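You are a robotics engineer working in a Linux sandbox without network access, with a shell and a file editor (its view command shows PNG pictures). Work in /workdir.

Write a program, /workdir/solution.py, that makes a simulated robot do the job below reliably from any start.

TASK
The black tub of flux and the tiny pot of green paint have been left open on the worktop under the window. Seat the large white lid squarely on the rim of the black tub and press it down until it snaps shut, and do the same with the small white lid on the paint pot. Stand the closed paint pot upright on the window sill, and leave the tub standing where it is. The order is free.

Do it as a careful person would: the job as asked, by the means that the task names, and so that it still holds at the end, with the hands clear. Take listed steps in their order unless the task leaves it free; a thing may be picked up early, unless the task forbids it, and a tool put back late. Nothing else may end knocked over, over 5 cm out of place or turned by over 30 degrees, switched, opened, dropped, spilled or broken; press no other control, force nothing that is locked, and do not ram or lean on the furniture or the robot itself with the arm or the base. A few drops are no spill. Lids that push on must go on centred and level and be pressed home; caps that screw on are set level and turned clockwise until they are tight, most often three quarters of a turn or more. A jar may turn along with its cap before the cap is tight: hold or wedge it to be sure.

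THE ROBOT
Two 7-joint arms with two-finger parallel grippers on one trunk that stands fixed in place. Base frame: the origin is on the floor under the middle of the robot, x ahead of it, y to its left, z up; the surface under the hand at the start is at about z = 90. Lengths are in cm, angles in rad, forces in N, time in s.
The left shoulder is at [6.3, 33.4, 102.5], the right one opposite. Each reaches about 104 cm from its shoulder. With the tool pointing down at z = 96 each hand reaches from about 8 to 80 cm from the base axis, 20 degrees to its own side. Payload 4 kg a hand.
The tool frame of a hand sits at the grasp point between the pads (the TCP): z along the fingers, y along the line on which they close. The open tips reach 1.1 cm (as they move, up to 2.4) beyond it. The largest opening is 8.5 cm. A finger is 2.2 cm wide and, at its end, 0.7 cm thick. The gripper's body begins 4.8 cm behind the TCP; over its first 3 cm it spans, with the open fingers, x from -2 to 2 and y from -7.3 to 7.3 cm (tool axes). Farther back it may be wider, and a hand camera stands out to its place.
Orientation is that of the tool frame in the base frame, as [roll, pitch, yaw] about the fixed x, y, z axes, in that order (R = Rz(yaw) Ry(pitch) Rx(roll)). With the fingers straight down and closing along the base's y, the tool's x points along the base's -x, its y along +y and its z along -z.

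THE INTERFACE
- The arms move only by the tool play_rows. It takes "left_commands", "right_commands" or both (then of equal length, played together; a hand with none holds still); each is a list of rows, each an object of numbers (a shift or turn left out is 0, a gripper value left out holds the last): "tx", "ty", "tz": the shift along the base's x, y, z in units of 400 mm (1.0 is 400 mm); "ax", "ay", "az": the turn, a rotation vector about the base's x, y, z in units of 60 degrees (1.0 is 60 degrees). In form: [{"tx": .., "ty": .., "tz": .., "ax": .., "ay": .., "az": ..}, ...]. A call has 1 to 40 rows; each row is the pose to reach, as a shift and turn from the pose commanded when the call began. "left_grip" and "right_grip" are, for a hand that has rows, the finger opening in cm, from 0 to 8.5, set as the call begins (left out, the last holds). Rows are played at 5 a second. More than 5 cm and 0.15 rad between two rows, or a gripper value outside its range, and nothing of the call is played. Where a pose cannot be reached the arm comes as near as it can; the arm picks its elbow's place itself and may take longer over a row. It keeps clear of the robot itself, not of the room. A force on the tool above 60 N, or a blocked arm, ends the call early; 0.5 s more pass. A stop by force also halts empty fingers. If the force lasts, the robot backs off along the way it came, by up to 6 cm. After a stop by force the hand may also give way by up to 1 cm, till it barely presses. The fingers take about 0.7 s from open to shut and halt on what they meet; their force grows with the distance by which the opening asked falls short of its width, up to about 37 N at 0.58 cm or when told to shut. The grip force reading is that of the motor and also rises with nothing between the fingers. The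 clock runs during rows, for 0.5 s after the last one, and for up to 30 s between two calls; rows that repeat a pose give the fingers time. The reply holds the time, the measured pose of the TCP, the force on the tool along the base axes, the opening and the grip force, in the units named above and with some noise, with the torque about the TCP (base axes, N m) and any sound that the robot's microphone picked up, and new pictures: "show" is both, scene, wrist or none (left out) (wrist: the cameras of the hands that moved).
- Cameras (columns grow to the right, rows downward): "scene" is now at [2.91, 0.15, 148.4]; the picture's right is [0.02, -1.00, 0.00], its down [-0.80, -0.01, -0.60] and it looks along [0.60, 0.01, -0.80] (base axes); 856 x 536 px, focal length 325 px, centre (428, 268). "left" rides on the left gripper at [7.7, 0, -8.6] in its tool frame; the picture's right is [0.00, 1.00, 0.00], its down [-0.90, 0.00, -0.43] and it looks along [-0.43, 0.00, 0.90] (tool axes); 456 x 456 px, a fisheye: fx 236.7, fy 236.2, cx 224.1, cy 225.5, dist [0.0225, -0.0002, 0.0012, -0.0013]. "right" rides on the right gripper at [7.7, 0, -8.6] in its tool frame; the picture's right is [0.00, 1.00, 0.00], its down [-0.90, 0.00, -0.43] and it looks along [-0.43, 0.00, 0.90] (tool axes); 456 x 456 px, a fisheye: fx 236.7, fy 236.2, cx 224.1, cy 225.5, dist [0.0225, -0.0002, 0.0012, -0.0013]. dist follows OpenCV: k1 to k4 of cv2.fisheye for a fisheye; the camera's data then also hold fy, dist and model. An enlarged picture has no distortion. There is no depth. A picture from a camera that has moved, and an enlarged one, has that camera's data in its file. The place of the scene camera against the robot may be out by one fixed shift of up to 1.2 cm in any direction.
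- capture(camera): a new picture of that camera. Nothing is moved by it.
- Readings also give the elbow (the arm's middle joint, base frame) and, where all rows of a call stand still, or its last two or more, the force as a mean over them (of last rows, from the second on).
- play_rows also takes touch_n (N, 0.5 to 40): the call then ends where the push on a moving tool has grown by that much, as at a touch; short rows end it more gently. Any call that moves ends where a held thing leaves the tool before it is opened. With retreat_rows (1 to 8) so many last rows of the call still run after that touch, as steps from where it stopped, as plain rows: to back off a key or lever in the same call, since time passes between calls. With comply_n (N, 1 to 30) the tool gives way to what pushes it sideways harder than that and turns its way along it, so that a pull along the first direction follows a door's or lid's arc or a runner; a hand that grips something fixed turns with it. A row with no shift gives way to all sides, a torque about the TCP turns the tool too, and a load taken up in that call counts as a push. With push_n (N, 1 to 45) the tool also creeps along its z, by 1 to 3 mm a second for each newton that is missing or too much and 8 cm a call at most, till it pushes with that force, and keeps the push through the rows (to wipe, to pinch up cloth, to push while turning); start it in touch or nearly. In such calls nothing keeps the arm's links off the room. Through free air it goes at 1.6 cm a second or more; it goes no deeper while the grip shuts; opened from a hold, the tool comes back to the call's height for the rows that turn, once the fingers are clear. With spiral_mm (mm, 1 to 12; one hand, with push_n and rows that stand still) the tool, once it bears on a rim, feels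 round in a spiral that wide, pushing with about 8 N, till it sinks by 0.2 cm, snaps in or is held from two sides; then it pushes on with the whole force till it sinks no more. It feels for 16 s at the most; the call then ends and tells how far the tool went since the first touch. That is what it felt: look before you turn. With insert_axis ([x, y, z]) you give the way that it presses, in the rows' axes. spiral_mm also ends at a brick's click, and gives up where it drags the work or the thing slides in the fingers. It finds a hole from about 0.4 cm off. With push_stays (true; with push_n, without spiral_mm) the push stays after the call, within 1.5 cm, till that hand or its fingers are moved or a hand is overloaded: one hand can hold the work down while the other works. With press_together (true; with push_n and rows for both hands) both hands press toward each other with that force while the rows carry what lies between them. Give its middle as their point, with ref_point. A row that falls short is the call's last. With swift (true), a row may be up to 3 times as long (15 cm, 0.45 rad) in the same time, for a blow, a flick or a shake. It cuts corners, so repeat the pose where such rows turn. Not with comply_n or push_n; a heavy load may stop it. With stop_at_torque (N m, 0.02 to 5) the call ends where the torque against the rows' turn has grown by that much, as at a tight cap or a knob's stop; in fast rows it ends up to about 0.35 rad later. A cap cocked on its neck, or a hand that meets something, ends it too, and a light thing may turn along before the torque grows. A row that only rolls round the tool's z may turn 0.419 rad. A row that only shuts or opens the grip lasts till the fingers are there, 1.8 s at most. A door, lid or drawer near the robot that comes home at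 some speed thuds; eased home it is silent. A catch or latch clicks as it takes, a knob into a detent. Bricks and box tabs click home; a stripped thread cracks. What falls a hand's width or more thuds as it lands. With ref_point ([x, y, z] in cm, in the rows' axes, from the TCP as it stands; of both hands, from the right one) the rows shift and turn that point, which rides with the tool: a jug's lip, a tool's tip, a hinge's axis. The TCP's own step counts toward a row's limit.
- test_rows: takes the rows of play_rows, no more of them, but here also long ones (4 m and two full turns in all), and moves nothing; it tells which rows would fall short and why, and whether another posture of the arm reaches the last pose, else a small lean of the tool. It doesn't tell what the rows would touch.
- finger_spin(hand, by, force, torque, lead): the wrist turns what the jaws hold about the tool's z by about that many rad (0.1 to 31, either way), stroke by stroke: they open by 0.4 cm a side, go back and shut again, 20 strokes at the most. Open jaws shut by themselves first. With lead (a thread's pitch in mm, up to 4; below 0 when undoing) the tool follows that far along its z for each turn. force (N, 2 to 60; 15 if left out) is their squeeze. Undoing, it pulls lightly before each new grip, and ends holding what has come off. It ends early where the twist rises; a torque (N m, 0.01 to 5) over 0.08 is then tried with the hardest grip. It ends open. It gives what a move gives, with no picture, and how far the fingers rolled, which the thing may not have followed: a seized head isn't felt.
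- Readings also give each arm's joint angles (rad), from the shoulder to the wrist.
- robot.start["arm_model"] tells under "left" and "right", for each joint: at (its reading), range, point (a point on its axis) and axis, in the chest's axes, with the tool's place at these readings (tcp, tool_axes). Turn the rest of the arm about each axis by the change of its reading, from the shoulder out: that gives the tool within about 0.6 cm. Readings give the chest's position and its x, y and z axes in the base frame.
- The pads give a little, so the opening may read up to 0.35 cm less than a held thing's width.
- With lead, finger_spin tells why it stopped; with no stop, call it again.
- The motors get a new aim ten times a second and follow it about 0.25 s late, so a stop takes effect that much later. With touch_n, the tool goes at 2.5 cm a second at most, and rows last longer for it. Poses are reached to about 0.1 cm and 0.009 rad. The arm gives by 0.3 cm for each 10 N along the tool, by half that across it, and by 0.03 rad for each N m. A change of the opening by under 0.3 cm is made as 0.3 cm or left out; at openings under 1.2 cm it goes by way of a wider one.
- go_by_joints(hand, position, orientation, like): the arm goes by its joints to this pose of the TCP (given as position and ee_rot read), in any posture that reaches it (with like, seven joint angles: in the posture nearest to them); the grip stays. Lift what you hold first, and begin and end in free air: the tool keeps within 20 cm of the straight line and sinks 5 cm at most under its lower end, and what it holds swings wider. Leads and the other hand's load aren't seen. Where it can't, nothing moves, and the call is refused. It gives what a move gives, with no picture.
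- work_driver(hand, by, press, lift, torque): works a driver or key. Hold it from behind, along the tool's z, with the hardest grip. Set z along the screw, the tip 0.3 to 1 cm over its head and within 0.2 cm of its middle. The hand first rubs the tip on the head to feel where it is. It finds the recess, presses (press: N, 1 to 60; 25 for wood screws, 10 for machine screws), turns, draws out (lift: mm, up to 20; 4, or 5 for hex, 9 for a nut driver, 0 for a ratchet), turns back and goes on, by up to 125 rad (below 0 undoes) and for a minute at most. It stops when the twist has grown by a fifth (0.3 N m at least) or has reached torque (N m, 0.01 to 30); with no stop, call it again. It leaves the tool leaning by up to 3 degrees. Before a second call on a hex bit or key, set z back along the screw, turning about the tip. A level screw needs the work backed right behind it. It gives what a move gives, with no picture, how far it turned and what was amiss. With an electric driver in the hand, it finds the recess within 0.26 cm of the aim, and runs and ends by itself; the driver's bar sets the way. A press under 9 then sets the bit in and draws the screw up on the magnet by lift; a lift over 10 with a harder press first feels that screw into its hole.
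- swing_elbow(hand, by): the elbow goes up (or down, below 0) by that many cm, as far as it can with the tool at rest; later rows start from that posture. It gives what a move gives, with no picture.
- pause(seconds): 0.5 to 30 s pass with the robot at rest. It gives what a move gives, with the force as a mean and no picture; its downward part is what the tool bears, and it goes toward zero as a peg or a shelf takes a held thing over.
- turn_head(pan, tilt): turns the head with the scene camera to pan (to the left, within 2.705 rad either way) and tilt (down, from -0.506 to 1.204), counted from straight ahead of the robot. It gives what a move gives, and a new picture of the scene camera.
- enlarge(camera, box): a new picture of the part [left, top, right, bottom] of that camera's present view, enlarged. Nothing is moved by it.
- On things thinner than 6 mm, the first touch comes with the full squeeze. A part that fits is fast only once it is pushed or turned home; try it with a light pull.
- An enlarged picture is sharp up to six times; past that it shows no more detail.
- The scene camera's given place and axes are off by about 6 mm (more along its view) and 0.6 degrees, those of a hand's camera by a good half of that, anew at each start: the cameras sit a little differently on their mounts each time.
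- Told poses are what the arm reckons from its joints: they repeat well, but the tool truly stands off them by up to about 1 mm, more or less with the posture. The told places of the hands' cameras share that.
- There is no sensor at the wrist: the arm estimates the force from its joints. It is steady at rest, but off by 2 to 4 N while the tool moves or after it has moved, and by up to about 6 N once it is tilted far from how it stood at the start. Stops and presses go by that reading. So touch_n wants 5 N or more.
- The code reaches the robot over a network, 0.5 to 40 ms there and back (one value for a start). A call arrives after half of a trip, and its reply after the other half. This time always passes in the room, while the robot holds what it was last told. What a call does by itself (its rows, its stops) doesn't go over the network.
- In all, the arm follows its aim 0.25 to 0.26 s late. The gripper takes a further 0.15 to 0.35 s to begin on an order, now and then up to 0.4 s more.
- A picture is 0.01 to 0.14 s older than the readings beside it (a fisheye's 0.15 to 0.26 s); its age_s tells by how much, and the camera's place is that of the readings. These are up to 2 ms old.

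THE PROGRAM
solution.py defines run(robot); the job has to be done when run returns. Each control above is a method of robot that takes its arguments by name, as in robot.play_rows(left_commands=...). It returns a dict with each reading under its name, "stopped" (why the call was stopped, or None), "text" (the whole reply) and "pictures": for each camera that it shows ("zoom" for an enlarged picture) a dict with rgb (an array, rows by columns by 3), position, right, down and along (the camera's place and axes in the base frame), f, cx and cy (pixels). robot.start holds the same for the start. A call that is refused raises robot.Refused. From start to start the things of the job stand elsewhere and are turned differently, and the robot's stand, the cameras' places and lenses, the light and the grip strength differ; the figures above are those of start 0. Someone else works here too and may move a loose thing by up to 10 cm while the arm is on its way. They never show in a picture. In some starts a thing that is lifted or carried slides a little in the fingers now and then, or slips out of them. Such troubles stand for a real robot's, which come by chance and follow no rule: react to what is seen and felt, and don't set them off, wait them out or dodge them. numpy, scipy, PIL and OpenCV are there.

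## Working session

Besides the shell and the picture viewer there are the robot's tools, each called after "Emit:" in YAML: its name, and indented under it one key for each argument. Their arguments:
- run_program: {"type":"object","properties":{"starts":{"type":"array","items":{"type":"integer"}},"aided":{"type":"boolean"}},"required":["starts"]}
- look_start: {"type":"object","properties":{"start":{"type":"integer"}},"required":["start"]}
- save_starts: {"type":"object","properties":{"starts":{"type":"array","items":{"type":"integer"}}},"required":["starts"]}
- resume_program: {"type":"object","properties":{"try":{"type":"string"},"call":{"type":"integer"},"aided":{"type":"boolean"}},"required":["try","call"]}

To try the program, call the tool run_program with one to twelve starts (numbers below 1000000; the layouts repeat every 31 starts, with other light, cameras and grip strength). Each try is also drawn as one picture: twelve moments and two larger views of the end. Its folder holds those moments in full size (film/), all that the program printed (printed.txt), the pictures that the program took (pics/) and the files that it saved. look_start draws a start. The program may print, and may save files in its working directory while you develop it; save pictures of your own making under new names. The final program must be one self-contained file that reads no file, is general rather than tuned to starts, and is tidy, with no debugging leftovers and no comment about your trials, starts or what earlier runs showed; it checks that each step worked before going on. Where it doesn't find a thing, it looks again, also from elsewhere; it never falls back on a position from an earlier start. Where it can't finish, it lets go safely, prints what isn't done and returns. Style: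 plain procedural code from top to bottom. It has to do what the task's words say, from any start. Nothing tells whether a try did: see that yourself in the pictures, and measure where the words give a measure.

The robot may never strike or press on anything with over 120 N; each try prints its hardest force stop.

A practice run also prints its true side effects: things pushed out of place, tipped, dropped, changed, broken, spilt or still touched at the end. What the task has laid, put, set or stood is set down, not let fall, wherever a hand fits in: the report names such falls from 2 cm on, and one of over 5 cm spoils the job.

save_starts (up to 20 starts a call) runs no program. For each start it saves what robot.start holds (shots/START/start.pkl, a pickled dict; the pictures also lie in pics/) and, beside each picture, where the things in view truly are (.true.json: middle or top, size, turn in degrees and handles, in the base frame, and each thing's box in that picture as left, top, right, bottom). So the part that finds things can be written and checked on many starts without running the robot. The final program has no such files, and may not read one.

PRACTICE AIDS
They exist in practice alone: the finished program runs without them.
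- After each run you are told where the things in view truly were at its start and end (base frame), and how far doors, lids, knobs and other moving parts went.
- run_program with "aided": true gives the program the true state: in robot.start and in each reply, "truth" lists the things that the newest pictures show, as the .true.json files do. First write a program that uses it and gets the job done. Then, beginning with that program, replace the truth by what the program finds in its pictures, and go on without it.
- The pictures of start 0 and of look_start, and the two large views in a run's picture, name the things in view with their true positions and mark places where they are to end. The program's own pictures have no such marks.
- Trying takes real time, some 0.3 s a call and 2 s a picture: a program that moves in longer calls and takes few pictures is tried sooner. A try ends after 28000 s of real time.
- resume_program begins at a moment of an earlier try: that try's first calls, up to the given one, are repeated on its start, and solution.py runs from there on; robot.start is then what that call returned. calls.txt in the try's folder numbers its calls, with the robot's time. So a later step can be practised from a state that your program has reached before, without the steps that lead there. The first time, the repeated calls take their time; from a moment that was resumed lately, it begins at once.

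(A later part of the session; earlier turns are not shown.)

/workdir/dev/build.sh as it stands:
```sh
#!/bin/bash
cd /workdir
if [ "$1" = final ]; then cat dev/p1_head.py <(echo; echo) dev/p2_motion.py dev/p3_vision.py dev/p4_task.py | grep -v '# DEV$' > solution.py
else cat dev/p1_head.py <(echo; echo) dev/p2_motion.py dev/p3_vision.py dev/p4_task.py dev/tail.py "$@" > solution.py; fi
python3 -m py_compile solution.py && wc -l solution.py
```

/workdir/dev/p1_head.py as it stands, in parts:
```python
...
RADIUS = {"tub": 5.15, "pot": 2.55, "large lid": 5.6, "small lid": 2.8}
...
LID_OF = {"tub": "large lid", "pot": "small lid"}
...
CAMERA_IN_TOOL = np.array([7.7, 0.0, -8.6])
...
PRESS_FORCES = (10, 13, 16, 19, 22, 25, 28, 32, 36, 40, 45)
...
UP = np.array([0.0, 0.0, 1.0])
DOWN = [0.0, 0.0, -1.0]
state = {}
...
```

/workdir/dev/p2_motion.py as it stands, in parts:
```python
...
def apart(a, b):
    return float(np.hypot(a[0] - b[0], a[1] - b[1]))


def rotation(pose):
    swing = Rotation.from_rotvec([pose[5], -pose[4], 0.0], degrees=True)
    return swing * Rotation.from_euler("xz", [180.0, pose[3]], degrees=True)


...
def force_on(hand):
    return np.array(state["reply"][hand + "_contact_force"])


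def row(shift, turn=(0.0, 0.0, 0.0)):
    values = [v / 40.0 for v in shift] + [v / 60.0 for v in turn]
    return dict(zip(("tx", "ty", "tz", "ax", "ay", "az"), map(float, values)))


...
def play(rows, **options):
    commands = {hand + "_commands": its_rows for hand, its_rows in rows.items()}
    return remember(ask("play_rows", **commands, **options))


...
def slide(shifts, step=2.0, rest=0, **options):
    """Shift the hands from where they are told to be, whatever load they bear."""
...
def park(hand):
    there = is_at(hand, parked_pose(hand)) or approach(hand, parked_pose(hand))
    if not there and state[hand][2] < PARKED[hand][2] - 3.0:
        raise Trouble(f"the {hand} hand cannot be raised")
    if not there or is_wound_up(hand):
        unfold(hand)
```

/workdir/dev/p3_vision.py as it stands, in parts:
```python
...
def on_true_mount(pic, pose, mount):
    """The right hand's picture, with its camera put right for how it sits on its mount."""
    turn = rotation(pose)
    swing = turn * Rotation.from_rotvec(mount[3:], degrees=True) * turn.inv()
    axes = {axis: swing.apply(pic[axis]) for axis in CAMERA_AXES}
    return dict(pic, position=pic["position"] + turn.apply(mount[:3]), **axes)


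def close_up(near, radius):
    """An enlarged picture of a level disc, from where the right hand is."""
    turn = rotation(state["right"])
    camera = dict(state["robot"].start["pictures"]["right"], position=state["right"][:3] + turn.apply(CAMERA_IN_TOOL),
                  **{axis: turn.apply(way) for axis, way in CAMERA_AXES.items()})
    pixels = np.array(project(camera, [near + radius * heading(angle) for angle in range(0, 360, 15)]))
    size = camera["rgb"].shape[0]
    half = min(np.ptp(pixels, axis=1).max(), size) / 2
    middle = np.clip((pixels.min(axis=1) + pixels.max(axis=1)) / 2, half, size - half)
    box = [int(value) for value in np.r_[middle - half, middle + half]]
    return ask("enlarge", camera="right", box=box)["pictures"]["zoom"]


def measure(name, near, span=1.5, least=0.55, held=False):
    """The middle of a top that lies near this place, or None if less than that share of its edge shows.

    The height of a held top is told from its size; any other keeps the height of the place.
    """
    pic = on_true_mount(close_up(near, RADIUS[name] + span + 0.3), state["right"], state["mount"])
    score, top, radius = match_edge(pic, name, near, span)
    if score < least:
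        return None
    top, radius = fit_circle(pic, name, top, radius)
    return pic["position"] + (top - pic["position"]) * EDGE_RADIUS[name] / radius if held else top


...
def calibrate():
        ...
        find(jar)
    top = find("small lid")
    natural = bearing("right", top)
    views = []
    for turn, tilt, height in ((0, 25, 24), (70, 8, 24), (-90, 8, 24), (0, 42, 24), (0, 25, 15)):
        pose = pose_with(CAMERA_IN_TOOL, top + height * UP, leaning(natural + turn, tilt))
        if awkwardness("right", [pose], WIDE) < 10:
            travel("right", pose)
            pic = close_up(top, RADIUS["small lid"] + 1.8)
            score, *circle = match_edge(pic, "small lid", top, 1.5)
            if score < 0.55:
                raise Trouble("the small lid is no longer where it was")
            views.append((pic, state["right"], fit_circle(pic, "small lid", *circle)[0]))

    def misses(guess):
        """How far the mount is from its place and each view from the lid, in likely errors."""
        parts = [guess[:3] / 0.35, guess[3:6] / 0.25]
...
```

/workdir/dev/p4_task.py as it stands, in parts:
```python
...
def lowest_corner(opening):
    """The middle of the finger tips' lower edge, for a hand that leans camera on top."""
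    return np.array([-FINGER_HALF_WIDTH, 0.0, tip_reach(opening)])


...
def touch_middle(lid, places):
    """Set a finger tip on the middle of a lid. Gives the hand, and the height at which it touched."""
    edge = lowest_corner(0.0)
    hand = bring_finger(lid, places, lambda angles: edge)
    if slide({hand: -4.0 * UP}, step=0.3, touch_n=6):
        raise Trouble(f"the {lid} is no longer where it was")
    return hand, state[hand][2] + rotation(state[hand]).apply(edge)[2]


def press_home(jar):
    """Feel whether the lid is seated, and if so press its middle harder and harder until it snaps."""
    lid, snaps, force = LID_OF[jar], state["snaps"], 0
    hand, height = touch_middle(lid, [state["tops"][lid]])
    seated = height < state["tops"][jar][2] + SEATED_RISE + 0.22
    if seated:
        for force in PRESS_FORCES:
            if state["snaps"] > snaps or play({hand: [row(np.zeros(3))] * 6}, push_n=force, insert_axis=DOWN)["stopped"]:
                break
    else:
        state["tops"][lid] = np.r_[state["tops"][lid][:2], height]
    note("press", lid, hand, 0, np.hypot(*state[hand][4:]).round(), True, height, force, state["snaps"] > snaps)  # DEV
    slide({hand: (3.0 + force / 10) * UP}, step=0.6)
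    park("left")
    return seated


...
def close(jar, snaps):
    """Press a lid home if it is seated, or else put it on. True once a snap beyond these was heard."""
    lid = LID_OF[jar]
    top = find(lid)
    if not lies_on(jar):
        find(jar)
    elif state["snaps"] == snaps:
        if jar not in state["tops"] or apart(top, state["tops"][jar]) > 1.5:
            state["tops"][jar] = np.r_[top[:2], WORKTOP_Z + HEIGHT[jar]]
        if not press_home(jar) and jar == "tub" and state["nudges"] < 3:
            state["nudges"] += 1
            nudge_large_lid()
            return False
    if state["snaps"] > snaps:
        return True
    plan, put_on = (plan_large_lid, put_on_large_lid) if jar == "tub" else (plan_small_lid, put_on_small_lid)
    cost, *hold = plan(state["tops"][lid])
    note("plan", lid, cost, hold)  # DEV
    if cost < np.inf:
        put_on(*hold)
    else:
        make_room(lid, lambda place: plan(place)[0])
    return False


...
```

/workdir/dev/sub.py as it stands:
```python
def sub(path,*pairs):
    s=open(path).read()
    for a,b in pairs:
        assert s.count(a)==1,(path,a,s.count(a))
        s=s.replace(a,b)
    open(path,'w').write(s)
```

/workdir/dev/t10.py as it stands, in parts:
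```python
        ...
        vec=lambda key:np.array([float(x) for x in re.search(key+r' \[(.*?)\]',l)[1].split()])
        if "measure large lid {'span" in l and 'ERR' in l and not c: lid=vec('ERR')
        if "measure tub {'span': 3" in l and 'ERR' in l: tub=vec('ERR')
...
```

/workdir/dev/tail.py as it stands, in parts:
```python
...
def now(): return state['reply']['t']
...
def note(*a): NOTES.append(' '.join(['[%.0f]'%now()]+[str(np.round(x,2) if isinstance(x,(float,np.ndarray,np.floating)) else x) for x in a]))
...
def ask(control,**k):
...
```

View /workdir/runs/027_start29/film.png

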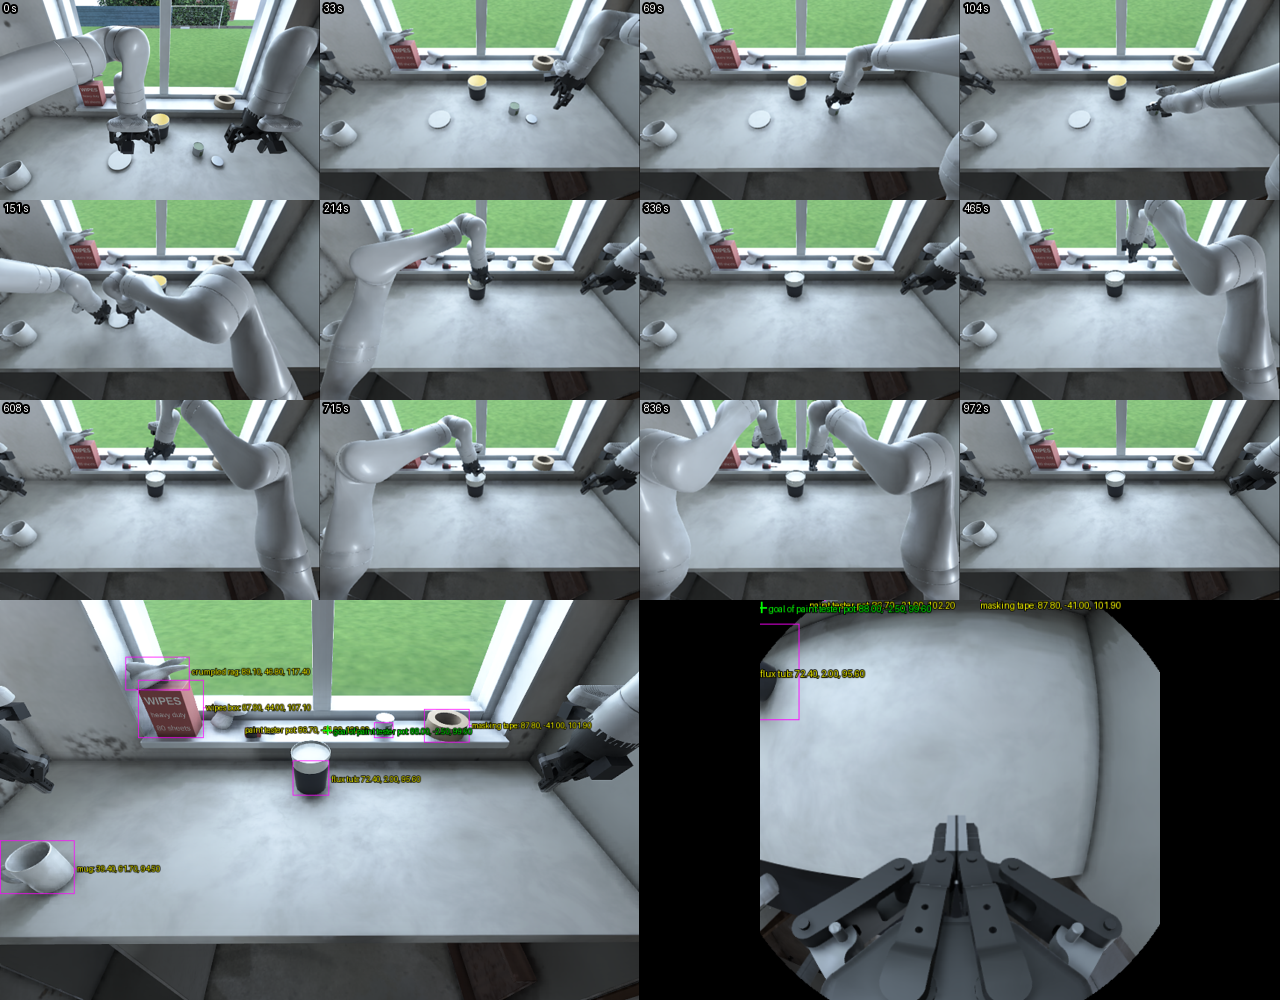

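```bash
cd /workdir; for k in large small; do echo $k; grep -H " press $k" runs/*/notes.txt | grep "True$" | sed 's/runs\/[0-9]*_start//; s/\/notes.txt:/ /' | awk '{print $1, $(NF-1)}' | sort -u -k1,1n | awk '{print $2}' | sort -n | uniq -c | tr '\n' ';'; echo; done; grep -h "blocked" runs/*/notes.txt | wc -l; grep -l "blocked" runs/*/notes.txt; grep -h " press large" runs/*/notes.txt | grep "True$" | awk '$(NF-1)>=32{print $5,$7,$(NF-1)}' | sort | uniq -c | tr '\n' ';'
```

```text
large
      7 19;     15 22;      8 25;      6 28;      9 32;      1 36;
small
      1 10;      7 13;      9 16;     10 19;     12 22;      7 25;      1 28;
13
runs/024_start201/notes.txt
runs/025_start8/notes.txt
runs/027_start29/notes.txt
      1 left 15 32;      1 left 25 32;      1 left 27.0 32;      4 left 5 32;      1 left 5.0 32;      3 left 6.0 32;      2 right 21.0 36;      1 right 22.0 36;      1 right 5 32;
```

```bash
cd /workdir; cat > /tmp/e.py <<'EOF'
from sub import sub
sub('dev/p3_vision.py',
('''def close_up(near, radius):
    """An enlarged picture of a level disc, from where the right hand is."""
    turn = rotation(state["right"])
    camera = dict(state["robot"].start["pictures"]["right"], position=state["right"][:3] + turn.apply(CAMERA_IN_TOOL),
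''','''def close_up(hand, near, radius):
    """An enlarged picture of a level disc, from where the hand is."""
    turn = rotation(state[hand])
    camera = dict(state["robot"].start["pictures"][hand], position=state[hand][:3] + turn.apply(CAMERA_IN_TOOL),
'''),
('ask("enlarge", camera="right", box=box)','ask("enlarge", camera=hand, box=box)'),
('def measure(name, near, span=1.5, least=0.55, held=False):','def measure(name, near, span=1.5, least=0.55, held=False, hand="right"):'),
('''    pic = on_true_mount(close_up(near, RADIUS[name] + span + 0.3), state["right"], state["mount"])
''','''    pic = close_up(hand, near, RADIUS[name] + span + 0.3)
    if hand == "right":
        pic = on_true_mount(pic, state["right"], state["mount"])
'''),
('close_up(top, RADIUS["small lid"] + 1.8)','close_up("right", top, RADIUS["small lid"] + 1.8)'))
sub('dev/p4_task.py',
('''    if slide({hand: -4.0 * UP}, step=0.3, touch_n=6):
''','''    seen = measure(lid, places[0], least=0.3, hand=hand)
    if seen is None or apart(seen, places[0]) > 1.2 or slide({hand: -4.0 * UP}, step=0.3, touch_n=6):
'''))
EOF
PYTHONPATH=dev python3 /tmp/e.py
cat > dev/x_press.py <<'EOF'
_close=close
def close(jar,snaps):
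    if jar=='pot': return True
    return _close(jar,snaps)
def stand_pot_on_sill(): return True
def press_home(jar):
    lid=LID_OF[jar]
    hand,height=touch_middle(lid,[state['tops'][lid]])
    tip=lambda: state[hand][:3]+rotation(state[hand]).apply(lowest_corner(0.0))
    t0=tip()
    for force in PRESS_FORCES:
        r=play({hand:[row(np.zeros(3))]*6},push_n=force,insert_axis=DOWN)
        if force>=28 or r['stopped']: note('PUSH',hand,force,force_on(hand),tip()-t0,np.hypot(*state[hand][4:]),r['stopped'])
        if r['stopped']: break
    slide({hand:(3.0+force/10)*UP},step=0.6); park('left'); return True
EOF
dev/build.sh dev/x_press.py
```

```text
1188 solution.py
```

Emit:
run_program:
  starts: [8,12,13,14,15,16,26,29]
  aided: true

```text
start 8: the program ran to its end; ended at 165 s after 96 calls; force stops 0; side effects: none; picture: runs/028_start8/film.png
truly, at the start (base frame, cm): flux tub middle [78.5, 16.2, 95.6], turned 66.0 degrees; paint tester pot middle [76.6, -2.6, 92.6], turned 93.0 degrees; garden window sill top [93.0, -2.5, 99.6], turned -90.0 degrees; flux tub lid middle [56.0, 20.0, 90.6], turned -90.0 degrees; paint tester pot lid middle [56.0, -27.0, 90.6], turned -90.0 degrees
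truly, at the end (base frame, cm): flux tub middle [78.1, 16.1, 95.6], turned 68.0 degrees; paint tester pot middle [76.6, -2.6, 92.6], turned 93.0 degrees; garden window sill top [93.0, -2.5, 99.6], turned -90.0 degrees; mug middle [44.4, 61.7, 94.5], turned 110.0 degrees; paint tester pot lid middle [56.0, -27.0, 90.6], turned -90.0 degrees
Done: close the paint pot
Done: stand the pot on the sill
Done: close the flux tub

start 12: the program ran to its end; ended at 167 s after 97 calls; force stops 0; side effects: none; picture: runs/028_start12/film.png
truly, at the start (base frame, cm): flux tub middle [76.7, 12.1, 95.6], turned 73.0 degrees; paint tester pot middle [50.2, -1.9, 92.6], turned -113.0 degrees; garden window sill top [93.0, -2.5, 99.6], turned -90.0 degrees; flux tub lid middle [56.0, 20.0, 90.6], turned -90.0 degrees; paint tester pot lid middle [56.0, -27.0, 90.6], turned -90.0 degrees
truly, at the end (base frame, cm): flux tub middle [76.6, 12.2, 95.6], turned 73.0 degrees; paint tester pot middle [50.2, -1.9, 92.6], turned -113.0 degrees; garden window sill top [93.0, -2.5, 99.6], turned -90.0 degrees; mug middle [44.4, 61.7, 94.5], turned 110.0 degrees; paint tester pot lid middle [56.0, -27.0, 90.6], turned -90.0 degrees
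Done: close the paint pot
Done: stand the pot on the sill
Done: close the flux tub

start 13: the program ran to its end; ended at 164 s after 96 calls; force stops 0; side effects: none; picture: runs/028_start13/film.png
truly, at the start (base frame, cm): flux tub middle [80.0, -11.8, 95.6], turned -102.0 degrees; paint tester pot middle [67.6, -22.8, 92.6], turned 3.0 degrees; garden window sill top [93.0, -7.5, 99.6], turned -90.0 degrees; paint tester pot lid middle [56.0, -32.0, 90.6], turned -90.0 degrees; flux tub lid middle [56.0, 15.0, 90.6], turned -90.0 degrees
truly, at the end (base frame, cm): flux tub middle [79.7, -11.7, 95.6], turned -102.0 degrees; paint tester pot middle [67.6, -22.8, 92.6], turned 3.0 degrees; garden window sill top [93.0, -7.5, 99.6], turned -90.0 degrees; mug middle [44.4, 56.7, 94.5], turned 110.0 degrees; paint tester pot lid middle [56.0, -32.0, 90.6], turned -90.0 degrees
Done: close the paint pot
Done: stand the pot on the sill
Done: close the flux tub

start 14: the program ran to its end; ended at 158 s after 96 calls; force stops 0; side effects: none; picture: runs/028_start14/film.png
truly, at the start (base frame, cm): flux tub middle [73.9, 1.7, 95.6], turned 28.0 degrees; paint tester pot middle [80.9, -17.6, 92.6], turned -2.0 degrees; garden window sill top [93.0, -2.5, 99.6], turned -90.0 degrees; flux tub lid middle [56.0, 20.0, 90.6], turned -90.0 degrees; paint tester pot lid middle [56.0, -27.0, 90.6], turned -90.0 degrees
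truly, at the end (base frame, cm): flux tub middle [74.0, 1.6, 95.6], turned 29.0 degrees; paint tester pot middle [80.9, -17.6, 92.6], turned -2.0 degrees; garden window sill top [93.0, -2.5, 99.6], turned -90.0 degrees; mug middle [44.4, 61.7, 94.5], turned 110.0 degrees; paint tester pot lid middle [56.0, -27.0, 90.6], turned -90.0 degrees
Done: close the paint pot
Done: stand the pot on the sill
Done: close the flux tub

start 15: the program ran to its end; ended at 167 s after 95 calls; force stops 0; side effects: none; picture: runs/028_start15/film.png
truly, at the start (base frame, cm): flux tub middle [76.3, 16.4, 95.6], turned 1.0 degrees; paint tester pot middle [70.9, -7.5, 92.6], turned 45.0 degrees; garden window sill top [93.0, -2.5, 99.6], turned -90.0 degrees; flux tub lid middle [56.0, 20.0, 90.6], turned -90.0 degrees; paint tester pot lid middle [56.0, -27.0, 90.6], turned -90.0 degrees
truly, at the end (base frame, cm): flux tub middle [76.4, 16.6, 95.6], turned 0.0 degrees; paint tester pot middle [70.9, -7.5, 92.6], turned 45.0 degrees; garden window sill top [93.0, -2.5, 99.6], turned -90.0 degrees; mug middle [44.4, 61.7, 94.5], turned 110.0 degrees; paint tester pot lid middle [56.0, -27.0, 90.6], turned -90.0 degrees
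Done: close the paint pot
Done: stand the pot on the sill
Done: close the flux tub

start 16: the program ran to its end; ended at 155 s after 96 calls; force stops 0; side effects: none; picture: runs/028_start16/film.png
truly, at the start (base frame, cm): flux tub middle [80.4, -2.1, 95.6], turned -55.0 degrees; paint tester pot middle [61.4, -21.8, 92.6], turned -26.0 degrees; garden window sill top [93.0, -7.5, 99.6], turned -90.0 degrees; paint tester pot lid middle [56.0, -32.0, 90.6], turned -90.0 degrees; flux tub lid middle [56.0, 15.0, 90.6], turned -90.0 degrees
truly, at the end (base frame, cm): flux tub middle [80.2, -2.2, 95.6], turned -56.0 degrees; paint tester pot middle [61.4, -21.8, 92.6], turned -26.0 degrees; garden window sill top [93.0, -7.5, 99.6], turned -90.0 degrees; mug middle [44.4, 56.7, 94.5], turned 110.0 degrees; paint tester pot lid middle [56.0, -32.0, 90.6], turned -90.0 degrees
Done: close the paint pot
Done: stand the pot on the sill
Done: close the flux tub

start 26: the program ran to its end; ended at 155 s after 96 calls; force stops 0; side effects: none; picture: runs/028_start26/film.png
truly, at the start (base frame, cm): flux tub middle [80.7, -6.2, 95.6], turned -52.0 degrees; paint tester pot middle [75.3, -26.4, 92.6], turned -70.0 degrees; garden window sill top [93.0, 2.5, 99.6], turned -90.0 degrees; paint tester pot lid middle [56.0, -22.0, 90.6], turned -90.0 degrees; flux tub lid middle [56.0, 25.0, 90.6], turned -90.0 degrees
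truly, at the end (base frame, cm): flux tub middle [80.7, -6.1, 95.6], turned -52.0 degrees; paint tester pot middle [75.3, -26.4, 92.6], turned -70.0 degrees; garden window sill top [93.0, 2.5, 99.6], turned -90.0 degrees; mug middle [44.4, 66.7, 94.5], turned 110.0 degrees; paint tester pot lid middle [56.0, -22.0, 90.6], turned -90.0 degrees
Done: close the paint pot
Done: stand the pot on the sill
Done: close the flux tub

start 29: the program ran to its end; ended at 158 s after 93 calls; force stops 0; side effects: none; picture: runs/028_start29/film.png
truly, at the start (base frame, cm): flux tub middle [69.7, 0.8, 95.6], turned 146.0 degrees; paint tester pot middle [56.2, -18.6, 92.6], turned -29.0 degrees; garden window sill top [88.0, -2.5, 99.6], turned -90.0 degrees; paint tester pot lid middle [51.0, -27.0, 90.6], turned -90.0 degrees; flux tub lid middle [51.0, 20.0, 90.6], turned -90.0 degrees
truly, at the end (base frame, cm): flux tub middle [69.4, 0.7, 95.6], turned 147.0 degrees; paint tester pot middle [56.2, -18.6, 92.6], turned -29.0 degrees; garden window sill top [88.0, -2.5, 99.6], turned -90.0 degrees; mug middle [39.4, 61.7, 94.5], turned 110.0 degrees; paint tester pot lid middle [51.0, -27.0, 90.6], turned -90.0 degrees; wipes box middle [87.8, 44.0, 107.1], turned -90.0 degrees; crumpled rag middle [89.1, 46.8, 117.4]; masking tape middle [87.8, -41.0, 101.9], turned -90.0 degrees
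Done: close the paint pot
Done: stand the pot on the sill
Done: close the flux tub
```

```bash
cd /workdir; for d in runs/028_*; do echo == $d; grep -h "PUSH\|finger\|'hand'" $d/notes.txt | cut -c1-140 | sed 's/stopped in row//; s/measure large lid//' | head -24; done
```

```text
== runs/028_start12
[139] finger large lid left -16.72 25
[139]  {'least': 0.3, 'hand': 'left'} score 0.64 seen [ 76.23  12.48 101.6 ] -near [-0.18  0.14  0.  ] ERR [-0.27  0.28  0.
[154] PUSH left 28 [-8.5  2.  27.8] [ 0.06 -0.06 -0.16] 26.99 None
[156] PUSH left 32 [-9.9  2.7 31.6] [ 0.06 -0.06 -0.16] 27.16 None
[157] PUSH left 36 [-11.5   3.1  35.4] [ 0.07 -0.07 -0.17] 27.5 None
[160] PUSH left 40 [-3.4 -1.2  2.2] [ 0.11 -0.04 -0.09] 27.68  6 (left hand): the arm was blocked; the commanded pose is now t
== runs/028_start13
[137] finger large lid right 16.46 30
[137]  {'least': 0.3, 'hand': 'right'} score 0.46 seen [ 79.76 -11.69 101.6 ] -near [-0. -0.  0.] ERR [0.16 0.01 0.  ] tilt
[153] PUSH right 28 [-6.9 -4.  28.2] [ 0.03  0.01 -0.21] 31.91 None
[155] PUSH right 32 [-7.6 -4.2 31.8] [ 0.04  0.01 -0.21] 32.2 None
[157] PUSH right 36 [-0.4 -1.6  4.2] [ 0.1   0.03 -0.11] 32.49  6 (right hand): the arm was blocked; the commanded pose is now
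== runs/028_start14
[130] finger large lid left -25.19 25
[130]  {'least': 0.3, 'hand': 'left'} score 0.6 seen [ 73.72   1.34 101.6 ] -near [-0.19 -0.27  0.  ] ERR [-0.18 -0.36  0. 
[145] PUSH left 28 [-3.8  0.2 28.1] [ 0.03 -0.03 -0.21] 26.87 None
[147] PUSH left 32 [-4.8  0.7 32.1] [ 0.03 -0.03 -0.21] 27.22 None
[149] PUSH left 36 [-6.1  1.5 35.9] [ 0.03 -0.04 -0.22] 27.39 None
[151] PUSH left 40 [-1.4 -2.2  3.4] [ 0.11 -0.03 -0.14] 27.62  6 (left hand): the arm was blocked; the commanded pose is now t
== runs/028_start15
[138] finger large lid left -13.46 25
[138]  {'least': 0.3, 'hand': 'left'} score 0.51 seen [ 76.49  16.27 101.6 ] -near [ 0.14 -0.37  0.  ] ERR [ 0.19 -0.33  0.
[154] PUSH left 28 [-4.5  1.2 27.4] [ 0.07 -0.05 -0.08] 27.1 None
[156] PUSH left 32 [-9.6  2.2 32.1] [ 0.04 -0.06 -0.19] 27.22 None
[158] PUSH left 36 [-10.6   2.2  35.3] [ 0.05 -0.06 -0.19] 27.39 None
[160] PUSH left 40 [-1.2  0.5  2.8] [ 0.1  -0.08 -0.12] 27.67  6 (left hand): the arm was blocked; the commanded pose is now t
== runs/028_start16
[128] finger large lid right 22.89 35
[128]  {'least': 0.3, 'hand': 'right'} score 0.43 seen [ 80.09  -2.26 101.6 ] -near [ 0.02 -0.01  0.  ] ERR [ 0.09 -0.06  0
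[144] PUSH right 28 [-8.4 -3.1 28. ] [ 0.05 -0.01 -0.17] 37.3 None
[146] PUSH right 32 [-2.   1.5  2.1] [ 0.1   0.01 -0.09] 37.59  6 (right hand): the arm was blocked; the commanded pose is now
== runs/028_start26
[129] finger large lid right 20.26 35
[129]  {'least': 0.3, 'hand': 'right'} score 0.46 seen [ 80.54  -6.   101.6 ] -near [0.01 0.   0.  ] ERR [0.04 0.1  0.  ] t
[144] PUSH right 28 [-9.  -5.6 27.9] [ 0.04  0.01 -0.19] 37.19 None
[146] PUSH right 32 [-10.3  -6.2  31. ] [ 0.07  0.03 -0.18] 37.53 None
[148] PUSH right 36 [-1.8 -2.3  2.2] [ 0.13  0.05 -0.11] 37.99  6 (right hand): the arm was blocked; the commanded pose is now
== runs/028_start29
[128] finger large lid left -27.42 20
[128]  {'least': 0.3, 'hand': 'left'} score 0.59 seen [ 69.27   0.87 101.6 ] -near [-0.17  0.23  0.  ] ERR [-0.13  0.17  0.
[143] PUSH left 28 [-2.8  3.1 27.5] [ 0.03  0.03 -0.19] 21.49 None
[145] PUSH left 32 [-3.5  3.5 32.3] [ 0.02  0.02 -0.2 ] 21.83 None
[147] PUSH left 36 [-4.1  4.  36.4] [ 0.03  0.01 -0.21] 22.0 None
[148] PUSH left 40 [-4.2  4.3 39.6] [ 0.03  0.02 -0.21] 22.23 None
[151] PUSH left 45 [-0.3  1.1  2.9] [ 0.09  0.04 -0.11] 22.52  6 (left hand): the arm was blocked; the commanded pose is now t
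== runs/028_start8
[137] finger large lid left -13.5 25
[137]  {'least': 0.3, 'hand': 'left'} score 0.6 seen [ 78.03  15.79 101.6 ] -near [ 0.06 -0.41  0.  ] ERR [ 0.03 -0.41  0. 
[152] PUSH left 28 [-4.   0.2 27.3] [ 0.02 -0.02 -0.2 ] 27.1 None
[154] PUSH left 32 [-5.6  1.1 32.1] [ 0.02 -0.02 -0.2 ] 27.39 None
[156] PUSH left 36 [-6.8  1.4 35.7] [ 0.03 -0.03 -0.21] 27.62 None
[158] PUSH left 40 [-0.6 -0.9  3. ] [ 0.07 -0.04 -0.13] 27.79  6 (left hand): the arm was blocked; the commanded pose is now t
```

```bash
cd /workdir; python3 - <<'EOF'
p='dev/x_press.py'
s=open(p).read()
s=s.replace("        if r['stopped']: break\n","        if r['stopped']: print(force,'dt',now()-tp,[l[:230] for l in r['text'].split('\\n') if not l.startswith(('left_','right_','chest','head'))])\n")
s=s.replace("        r=play({hand:[row(np.zeros(3))]*6}","        tp=now(); r=play({hand:[row(np.zeros(3))]*6}")
s=s.replace("    slide({hand:(3.0+force/10)*UP}","""    for k in range(16):
        ok=slide({hand:-0.15*UP},rest=2); note('PUSH plain',k,force_on(hand),tip()-t0,np.hypot(*state[hand][4:]),state['reply']['stopped'])
        if not ok or force_on(hand)[2]>44: break
    slide({hand:(3.0+force/10)*UP}""")
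open(p,'w').write(s)
EOF
dev/build.sh dev/x_press.py
```

```text
1191 solution.py
```

Emit:
run_program:
  starts: [16]
  aided: true

```text
start 16: the program ran to its end; ended at 180 s after 115 calls; force stops 0; side effects: none; picture: runs/029_start16/film.png
truly, at the start (base frame, cm): flux tub middle [80.4, -2.1, 95.6], turned -55.0 degrees; paint tester pot middle [61.4, -21.8, 92.6], turned -26.0 degrees; garden window sill top [93.0, -7.5, 99.6], turned -90.0 degrees; paint tester pot lid middle [56.0, -32.0, 90.6], turned -90.0 degrees; flux tub lid middle [56.0, 15.0, 90.6], turned -90.0 degrees
truly, at the end (base frame, cm): flux tub middle [81.0, -1.8, 95.6], turned -55.0 degrees; paint tester pot middle [61.4, -21.8, 92.6], turned -26.0 degrees; garden window sill top [93.0, -7.5, 99.6], turned -90.0 degrees; mug middle [44.4, 56.7, 94.5], turned 110.0 degrees; paint tester pot lid middle [56.0, -32.0, 90.6], turned -90.0 degrees
28 dt 2.299999999999983 ['t: 145.7', "right joints allow a turn about the tool's z of: [3.316, -3.491]", 'stops so far: 1', 'stopped in row 6 (right hand): the arm was blocked; the commanded pose is now the measured one']
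36 dt 2.299999999999983 ['t: 149.7', "right joints allow a turn about the tool's z of: [3.491, -3.491]", 'stops so far: 2', 'stopped in row 6 (right hand): the arm was blocked; the commanded pose is now the measured one']
40 dt 2.200000000000017 ['t: 151.9', "right joints allow a turn about the tool's z of: [3.491, -3.665]", 'stops so far: 3', 'stopped in row 6 (right hand): the arm was blocked; the commanded pose is now the measured one']
45 dt 2.299999999999983 ['t: 154.2', "right joints allow a turn about the tool's z of: [3.665, -3.665]", 'stops so far: 4', 'stopped in row 6 (right hand): the arm was blocked; the commanded pose is now the measured one']
Done: close the paint pot
Done: stand the pot on the sill
Done: close the flux tub
```

```bash
cd /workdir; d=$(ls -d runs/*_start16 | tail -1); grep -h "PUSH" $d/notes.txt | cut -c1-130 | sed 's/stopped in row//'
```

```text
[146] PUSH right 28 [-2.2 -0.5  1.6] [ 0.12  0.07 -0.14] 37.47  6 (right hand): the arm was blocked; the commanded p
[147] PUSH right 32 [-8.9 -4.3 26.4] [ 0.28  0.16 -0.22] 39.82 None
[150] PUSH right 36 [-2.3 -1.7  0.1] [ 0.37  0.2  -0.14] 40.68  6 (right hand): the arm was blocked; the commanded p
[152] PUSH right 40 [-1.7  0.5  0. ] [ 0.64  0.31 -0.13] 43.43  6 (right hand): the arm was blocked; the commanded p
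[154] PUSH right 45 [-1.8  0.4  1. ] [ 0.96  0.41 -0.13] 46.18  6 (right hand): the arm was blocked; the commanded p
[155] PUSH plain 0 [-2.2  0.3  2.1] [ 0.97  0.41 -0.15] 46.41 None
[156] PUSH plain 1 [-2.5  0.2  2.8] [ 0.97  0.41 -0.15] 46.41 None
[158] PUSH plain 2 [-1.7 -0.7  3.4] [ 1.05  0.44 -0.15] 46.59 None
[159] PUSH plain 3 [-2.8 -1.2  4.5] [ 1.05  0.44 -0.16] 46.59 None
[160] PUSH plain 4 [-3.2 -1.3  5.9] [ 1.06  0.44 -0.17] 46.81 None
[161] PUSH plain 5 [-3.4 -1.5  7. ] [ 1.06  0.44 -0.17] 46.87 None
[162] PUSH plain 6 [-3.7 -1.5  8.5] [ 1.05  0.44 -0.18] 46.99 None
[163] PUSH plain 7 [-3.8 -1.8  9.3] [ 1.06  0.45 -0.18] 47.1 None
[164] PUSH plain 8 [-4.  -2.1 10.1] [ 1.06  0.45 -0.17] 47.22 None
[166] PUSH plain 9 [-4.5 -2.2 11.7] [ 1.07  0.45 -0.18] 47.33 None
[167] PUSH plain 10 [-4.9 -2.5 12.5] [ 1.07  0.45 -0.18] 47.39 None
[168] PUSH plain 11 [-5.2 -3.3 15.1] [ 1.12  0.48 -0.19] 47.62 None
[169] PUSH plain 12 [-4.  -3.  15.7] [ 1.13  0.48 -0.18] 47.73 None
[170] PUSH plain 13 [-4.5 -3.3 17.2] [ 1.12  0.48 -0.2 ] 47.91 None
[171] PUSH plain 14 [-4.8 -3.3 18. ] [ 1.12  0.48 -0.2 ] 47.91 None
[172] PUSH plain 15 [-5.5 -3.7 19.6] [ 1.13  0.48 -0.21] 48.08 None
```

```bash
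cd /workdir; cat > /tmp/e.py <<'EOF'
from sub import sub
sub('dev/p4_task.py',
('''            if state["snaps"] > snaps or play({hand: [row(np.zeros(3))] * 6}, push_n=force, insert_axis=DOWN)["stopped"]:
                break
''','''            if state["snaps"] > snaps:
                break
            length = 16 if state["reply"]["stopped"] else 6  # after a stop the push has to build up anew
            play({hand: [row(np.zeros(3))] * length}, push_n=force, insert_axis=DOWN)
'''),
('''height, force, state["snaps"] > snaps)  # DEV''','''height, PRESS_FORCES[max(PRESS_FORCES.index(force) - (state["snaps"] > snaps), 0)] if force else 0, state["snaps"] > snaps)  # DEV'''))
EOF
PYTHONPATH=dev python3 /tmp/e.py
cat > dev/x_tub.py <<'EOF'
_close=close
def close(jar,snaps):
    if jar=='pot': return True
    return _close(jar,snaps)
def stand_pot_on_sill(): return True
EOF
dev/build.sh dev/x_tub.py
```

```text
1180 solution.py
```

Emit:
run_program:
  starts: [47,78,109,140,171,202,233,264]
  aided: true

```text
start 47: the program ran to its end; ended at 152 s after 91 calls; force stops 0; side effects: none; picture: runs/030_start47/film.png
truly, at the start (base frame, cm): flux tub middle [80.4, -2.1, 95.6], turned -55.0 degrees; paint tester pot middle [61.4, -21.8, 92.6], turned -25.0 degrees; garden window sill top [93.0, -7.5, 99.6], turned -90.0 degrees; paint tester pot lid middle [56.0, -32.0, 90.6], turned -90.0 degrees; flux tub lid middle [56.0, 15.0, 90.6], turned -90.0 degrees
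truly, at the end (base frame, cm): flux tub middle [80.1, -2.1, 95.6], turned -55.0 degrees; paint tester pot middle [61.4, -21.8, 92.6], turned -25.0 degrees; garden window sill top [93.0, -7.5, 99.6], turned -90.0 degrees; mug middle [44.4, 56.7, 94.5], turned 110.0 degrees; paint tester pot lid middle [56.0, -32.0, 90.6], turned -90.0 degrees
Done: close the paint pot
Done: stand the pot on the sill
Done: close the flux tub

start 78: the program ran to its end; ended at 154 s after 94 calls; force stops 0; side effects: none; picture: runs/030_start78/film.png
truly, at the start (base frame, cm): flux tub middle [80.4, -2.1, 95.6], turned -55.0 degrees; paint tester pot middle [61.4, -21.8, 92.6], turned -26.0 degrees; garden window sill top [93.0, -7.5, 99.6], turned -90.0 degrees; flux tub lid middle [56.0, 15.0, 90.6], turned -90.0 degrees; paint tester pot lid middle [56.0, -32.0, 90.6], turned -90.0 degrees
truly, at the end (base frame, cm): flux tub middle [80.1, -2.0, 95.6], turned -56.0 degrees; paint tester pot middle [61.4, -21.8, 92.6], turned -26.0 degrees; garden window sill top [93.0, -7.5, 99.6], turned -90.0 degrees; mug middle [44.4, 56.7, 94.5], turned 110.0 degrees; paint tester pot lid middle [56.0, -32.0, 90.6], turned -90.0 degrees
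Done: close the paint pot
Done: stand the pot on the sill
Done: close the flux tub

start 109: the program ran to its end; ended at 154 s after 92 calls; force stops 0; side effects: none; picture: runs/030_start109/film.png
truly, at the start (base frame, cm): flux tub middle [80.4, -2.1, 95.6], turned -55.0 degrees; paint tester pot middle [61.4, -21.8, 92.6], turned -25.0 degrees; garden window sill top [93.0, -7.5, 99.6], turned -90.0 degrees; mug middle [44.4, 56.7, 94.5], turned 110.0 degrees; paint tester pot lid middle [56.0, -32.0, 90.6], turned -90.0 degrees
truly, at the end (base frame, cm): flux tub middle [80.1, -2.1, 95.6], turned -55.0 degrees; paint tester pot middle [61.4, -21.8, 92.6], turned -25.0 degrees; garden window sill top [93.0, -7.5, 99.6], turned -90.0 degrees; mug middle [44.4, 56.7, 94.5], turned 110.0 degrees; paint tester pot lid middle [56.0, -32.0, 90.6], turned -90.0 degrees
Done: close the paint pot
Done: stand the pot on the sill
Done: close the flux tub

start 140: the program ran to its end; ended at 146 s after 91 calls; force stops 0; side effects: none; picture: runs/030_start140/film.png
truly, at the start (base frame, cm): flux tub middle [80.4, -2.1, 95.6], turned -55.0 degrees; paint tester pot middle [61.4, -21.8, 92.6], turned -26.0 degrees; garden window sill top [93.0, -7.5, 99.6], turned -90.0 degrees; flux tub lid middle [56.0, 15.0, 90.6], turned -90.0 degrees; paint tester pot lid middle [56.0, -32.0, 90.6], turned -90.0 degrees
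truly, at the end (base frame, cm): flux tub middle [80.1, -2.1, 95.6], turned -55.0 degrees; paint tester pot middle [61.4, -21.8, 92.6], turned -26.0 degrees; garden window sill top [93.0, -7.5, 99.6], turned -90.0 degrees; mug middle [44.4, 56.7, 94.5], turned 110.0 degrees; paint tester pot lid middle [56.0, -32.0, 90.6], turned -90.0 degrees
Done: close the paint pot
Done: stand the pot on the sill
Done: close the flux tub

start 171: the program ran to its end; ended at 142 s after 88 calls; force stops 0; side effects: none; picture: runs/030_start171/film.png
truly, at the start (base frame, cm): flux tub middle [80.4, -2.1, 95.6], turned -55.0 degrees; paint tester pot middle [61.4, -21.8, 92.6], turned -25.0 degrees; garden window sill top [93.0, -7.5, 99.6], turned -90.0 degrees; flux tub lid middle [56.0, 15.0, 90.6], turned -90.0 degrees; paint tester pot lid middle [56.0, -32.0, 90.6], turned -90.0 degrees
truly, at the end (base frame, cm): flux tub middle [80.1, -2.0, 95.6], turned -55.0 degrees; paint tester pot middle [61.4, -21.8, 92.6], turned -25.0 degrees; garden window sill top [93.0, -7.5, 99.6], turned -90.0 degrees; mug middle [44.4, 56.7, 94.5], turned 110.0 degrees; paint tester pot lid middle [56.0, -32.0, 90.6], turned -90.0 degrees
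Done: close the paint pot
Done: stand the pot on the sill
Done: close the flux tub

start 202: the program ran to its end; ended at 145 s after 88 calls; force stops 0; side effects: none; picture: runs/030_start202/film.png
truly, at the start (base frame, cm): flux tub middle [80.4, -2.1, 95.6], turned -55.0 degrees; paint tester pot middle [61.4, -21.8, 92.6], turned -26.0 degrees; garden window sill top [93.0, -7.5, 99.6], turned -90.0 degrees; flux tub lid middle [56.0, 15.0, 90.6], turned -90.0 degrees; paint tester pot lid middle [56.0, -32.0, 90.6], turned -90.0 degrees
truly, at the end (base frame, cm): flux tub middle [80.0, -2.0, 95.6], turned -55.0 degrees; paint tester pot middle [61.4, -21.8, 92.6], turned -26.0 degrees; garden window sill top [93.0, -7.5, 99.6], turned -90.0 degrees; mug middle [44.4, 56.7, 94.5], turned 110.0 degrees; paint tester pot lid middle [56.0, -32.0, 90.6], turned -90.0 degrees
Done: close the paint pot
Done: stand the pot on the sill
Done: close the flux tub

start 233: the program ran to its end; ended at 138 s after 84 calls; force stops 0; side effects: none; picture: runs/030_start233/film.png
truly, at the start (base frame, cm): flux tub middle [80.4, -2.1, 95.6], turned -55.0 degrees; paint tester pot middle [61.4, -21.8, 92.6], turned -26.0 degrees; garden window sill top [93.0, -7.5, 99.6], turned -90.0 degrees; paint tester pot lid middle [56.0, -32.0, 90.6], turned -90.0 degrees; flux tub lid middle [56.0, 15.0, 90.6], turned -90.0 degrees
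truly, at the end (base frame, cm): flux tub middle [80.1, -2.0, 95.6], turned -54.0 degrees; paint tester pot middle [61.4, -21.8, 92.6], turned -26.0 degrees; garden window sill top [93.0, -7.5, 99.6], turned -90.0 degrees; mug middle [44.4, 56.7, 94.5], turned 110.0 degrees; paint tester pot lid middle [56.0, -32.0, 90.6], turned -90.0 degrees
Done: close the paint pot
Done: stand the pot on the sill
Done: close the flux tub

start 264: the program ran to its end; ended at 152 s after 92 calls; force stops 0; side effects: none; picture: runs/030_start264/film.png
truly, at the start (base frame, cm): flux tub middle [80.4, -2.1, 95.6], turned -55.0 degrees; paint tester pot middle [61.4, -21.8, 92.6], turned -26.0 degrees; garden window sill top [93.0, -7.5, 99.6], turned -90.0 degrees; flux tub lid middle [56.0, 15.0, 90.6], turned -90.0 degrees; paint tester pot lid middle [56.0, -32.0, 90.6], turned -90.0 degrees
truly, at the end (base frame, cm): flux tub middle [80.2, -2.2, 95.6], turned -56.0 degrees; paint tester pot middle [61.4, -21.8, 92.6], turned -26.0 degrees; garden window sill top [93.0, -7.5, 99.6], turned -90.0 degrees; mug middle [44.4, 56.7, 94.5], turned 110.0 degrees; paint tester pot lid middle [56.0, -32.0, 90.6], turned -90.0 degrees
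Done: close the paint pot
Done: stand the pot on the sill
Done: close the flux tub
```

```bash
cd /workdir; for d in runs/030_*; do echo == $d; grep -h "press \|\['\|NUDGE" $d/notes.txt | cut -c1-110; done
```

```text
== runs/030_start109
[145] ['heard: snap'] [ 79.7  -2.4 104.1  22.8  34.1  14.4]
[147] press large lid right 0 37.0 True 101.57 28 True
== runs/030_start140
[137] ['heard: snap'] [ 79.7  -2.2 104.   22.8  33.7  14.3]
[139] press large lid right 0 37.0 True 101.45 19 True
== runs/030_start171
[133] ['heard: snap'] [ 79.6  -2.1 104.1  23.3  33.4  14.1]
[135] press large lid right 0 36.0 True 101.56 19 True
== runs/030_start202
[136] ['heard: snap'] [ 79.6  -2.1 104.   23.5  33.2  14.3]
[138] press large lid right 0 36.0 True 101.46 19 True
== runs/030_start233
[130] ['heard: snap'] [ 79.7  -2.2 104.1  23.3  33.2  14.5]
[132] press large lid right 0 36.0 True 101.59 13 True
== runs/030_start264
[142] ['heard: snap'] [ 79.8  -2.4 104.1  23.   33.7  14.6]
[144] press large lid right 0 37.0 True 101.56 25 True
== runs/030_start47
[142] ['heard: snap'] [ 79.8  -2.3 104.1  22.8  34.2  14.5]
[144] press large lid right 0 37.0 True 101.6 28 True
== runs/030_start78
[145] ['heard: snap'] [ 79.8  -2.1 104.1  23.   34.   14.1]
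[146] press large lid right 0 37.0 True 101.53 25 True
```

```bash
cd /workdir; cat > dev/x_lean.py <<'EOF'
_bf=bring_finger
def bring_finger(*a):
    global best_lean
    keep=best_lean; best_lean=lambda hand,place,tilts,cost_of: keep(hand,place,[58],cost_of)
    try: return _bf(*a)
    finally: best_lean=keep
_play=play
def play(rows,**o):
    r=_play(rows,**o)
    if 'push_n' in o:
        h=list(rows)[0]; note('PUSH',o['push_n'],force_on(h),np.hypot(*state[h][4:]),bool(r['stopped']),state['snaps'])
    return r
EOF
dev/build.sh dev/x_tub.py dev/x_lean.py
```

```text
1192 solution.py
```

Emit:
run_program:
  starts: [47,109,205]
  aided: true

```text
start 47: the program ran to its end; ended at 159 s after 92 calls; force stops 0; side effects: none; picture: runs/031_start47/film.png
truly, at the start (base frame, cm): flux tub middle [80.4, -2.1, 95.6], turned -55.0 degrees; paint tester pot middle [61.4, -21.8, 92.6], turned -25.0 degrees; garden window sill top [93.0, -7.5, 99.6], turned -90.0 degrees; paint tester pot lid middle [56.0, -32.0, 90.6], turned -90.0 degrees; flux tub lid middle [56.0, 15.0, 90.6], turned -90.0 degrees
truly, at the end (base frame, cm): flux tub middle [80.1, -2.2, 95.6], turned -55.0 degrees; paint tester pot middle [61.4, -21.8, 92.6], turned -25.0 degrees; garden window sill top [93.0, -7.5, 99.6], turned -90.0 degrees; mug middle [44.4, 56.7, 94.5], turned 110.0 degrees; paint tester pot lid middle [56.0, -32.0, 90.6], turned -90.0 degrees
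Done: close the paint pot
Done: stand the pot on the sill
Done: close the flux tub

start 109: the program ran to its end; ended at 158 s after 93 calls; force stops 0; side effects: none; picture: runs/031_start109/film.png
truly, at the start (base frame, cm): flux tub middle [80.4, -2.1, 95.6], turned -55.0 degrees; paint tester pot middle [61.4, -21.8, 92.6], turned -25.0 degrees; garden window sill top [93.0, -7.5, 99.6], turned -90.0 degrees; mug middle [44.4, 56.7, 94.5], turned 110.0 degrees; paint tester pot lid middle [56.0, -32.0, 90.6], turned -90.0 degrees
truly, at the end (base frame, cm): flux tub middle [80.1, -2.1, 95.6], turned -54.0 degrees; paint tester pot middle [61.4, -21.8, 92.6], turned -25.0 degrees; garden window sill top [93.0, -7.5, 99.6], turned -90.0 degrees; mug middle [44.4, 56.7, 94.5], turned 110.0 degrees; paint tester pot lid middle [56.0, -32.0, 90.6], turned -90.0 degrees
Done: close the paint pot
Done: stand the pot on the sill
Done: close the flux tub

start 205: the program ran to its end; ended at 149 s after 89 calls; force stops 0; side effects: none; picture: runs/031_start205/film.png
truly, at the start (base frame, cm): flux tub middle [70.9, -7.2, 95.6], turned -118.0 degrees; paint tester pot middle [48.9, -14.4, 92.6], turned 44.0 degrees; garden window sill top [88.0, -2.5, 99.6], turned -90.0 degrees; flux tub lid middle [51.0, 20.0, 90.6], turned -90.0 degrees; paint tester pot lid middle [51.0, -27.0, 90.6], turned -90.0 degrees
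truly, at the end (base frame, cm): flux tub middle [70.6, -7.2, 95.6], turned -118.0 degrees; paint tester pot middle [48.9, -14.4, 92.6], turned 44.0 degrees; garden window sill top [88.0, -2.5, 99.6], turned -90.0 degrees; mug middle [39.4, 61.7, 94.5], turned 110.0 degrees; paint tester pot lid middle [51.0, -27.0, 90.6], turned -90.0 degrees; wipes box middle [87.8, 44.0, 107.1], turned -90.0 degrees; crumpled rag middle [89.1, 46.8, 117.4]; masking tape middle [87.8, -41.0, 101.9], turned -90.0 degrees
Done: close the paint pot
Done: stand the pot on the sill
Done: close the flux tub
```

```bash
cd /workdir; for d in runs/031_*; do echo == $d; grep -h "press \|PUSH\|NUDGE" $d/notes.txt | cut -c1-110 | tail -8; done
```

```text
== runs/031_start109
[142] PUSH 10 [-0.5  1.7  9.5] 58.79 False 0
[144] PUSH 13 [-2.7  3.  12.6] 59.02 False 0
[145] PUSH 16 [-1.6  3.4 15. ] 59.42 False 0
[147] PUSH 19 [-3.9  4.4 18.7] 59.7 False 0
[149] PUSH 22 [-4.   5.3 21.8] 59.99 False 0
[151] PUSH 25 [-3.5  5.6 24.3] 60.33 False 1
[151] press large lid left 0 60.0 True 101.58 25 True
== runs/031_start205
[133] PUSH 10 [-1.4  1.7  9.9] 59.3 False 0
[135] PUSH 13 [-2.5  3.  13.4] 59.59 False 0
[137] PUSH 16 [-3.3  3.4 16.1] 59.82 False 0
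[138] PUSH 19 [-4.2  4.1 18.8] 60.1 False 0
[140] PUSH 22 [-5.1  4.6 22.6] 60.5 False 0
[142] PUSH 25 [-6.3  5.7 25.6] 60.62 False 1
[142] press large lid left 0 61.0 True 101.62 25 True
== runs/031_start47
[142] PUSH 10 [-1.5  0.2  9.8] 59.01 False 0
[144] PUSH 13 [-2.7  0.5 13. ] 59.3 False 0
[146] PUSH 16 [-3.1  1.1 15.5] 59.53 False 0
[148] PUSH 19 [-4.2  1.8 18.6] 59.87 False 0
[149] PUSH 22 [-4.9  2.3 19.9] 59.99 False 0
[151] PUSH 25 [-5.8  4.3 24.9] 60.5 False 1
[151] press large lid left 0 61.0 True 101.58 25 True
```

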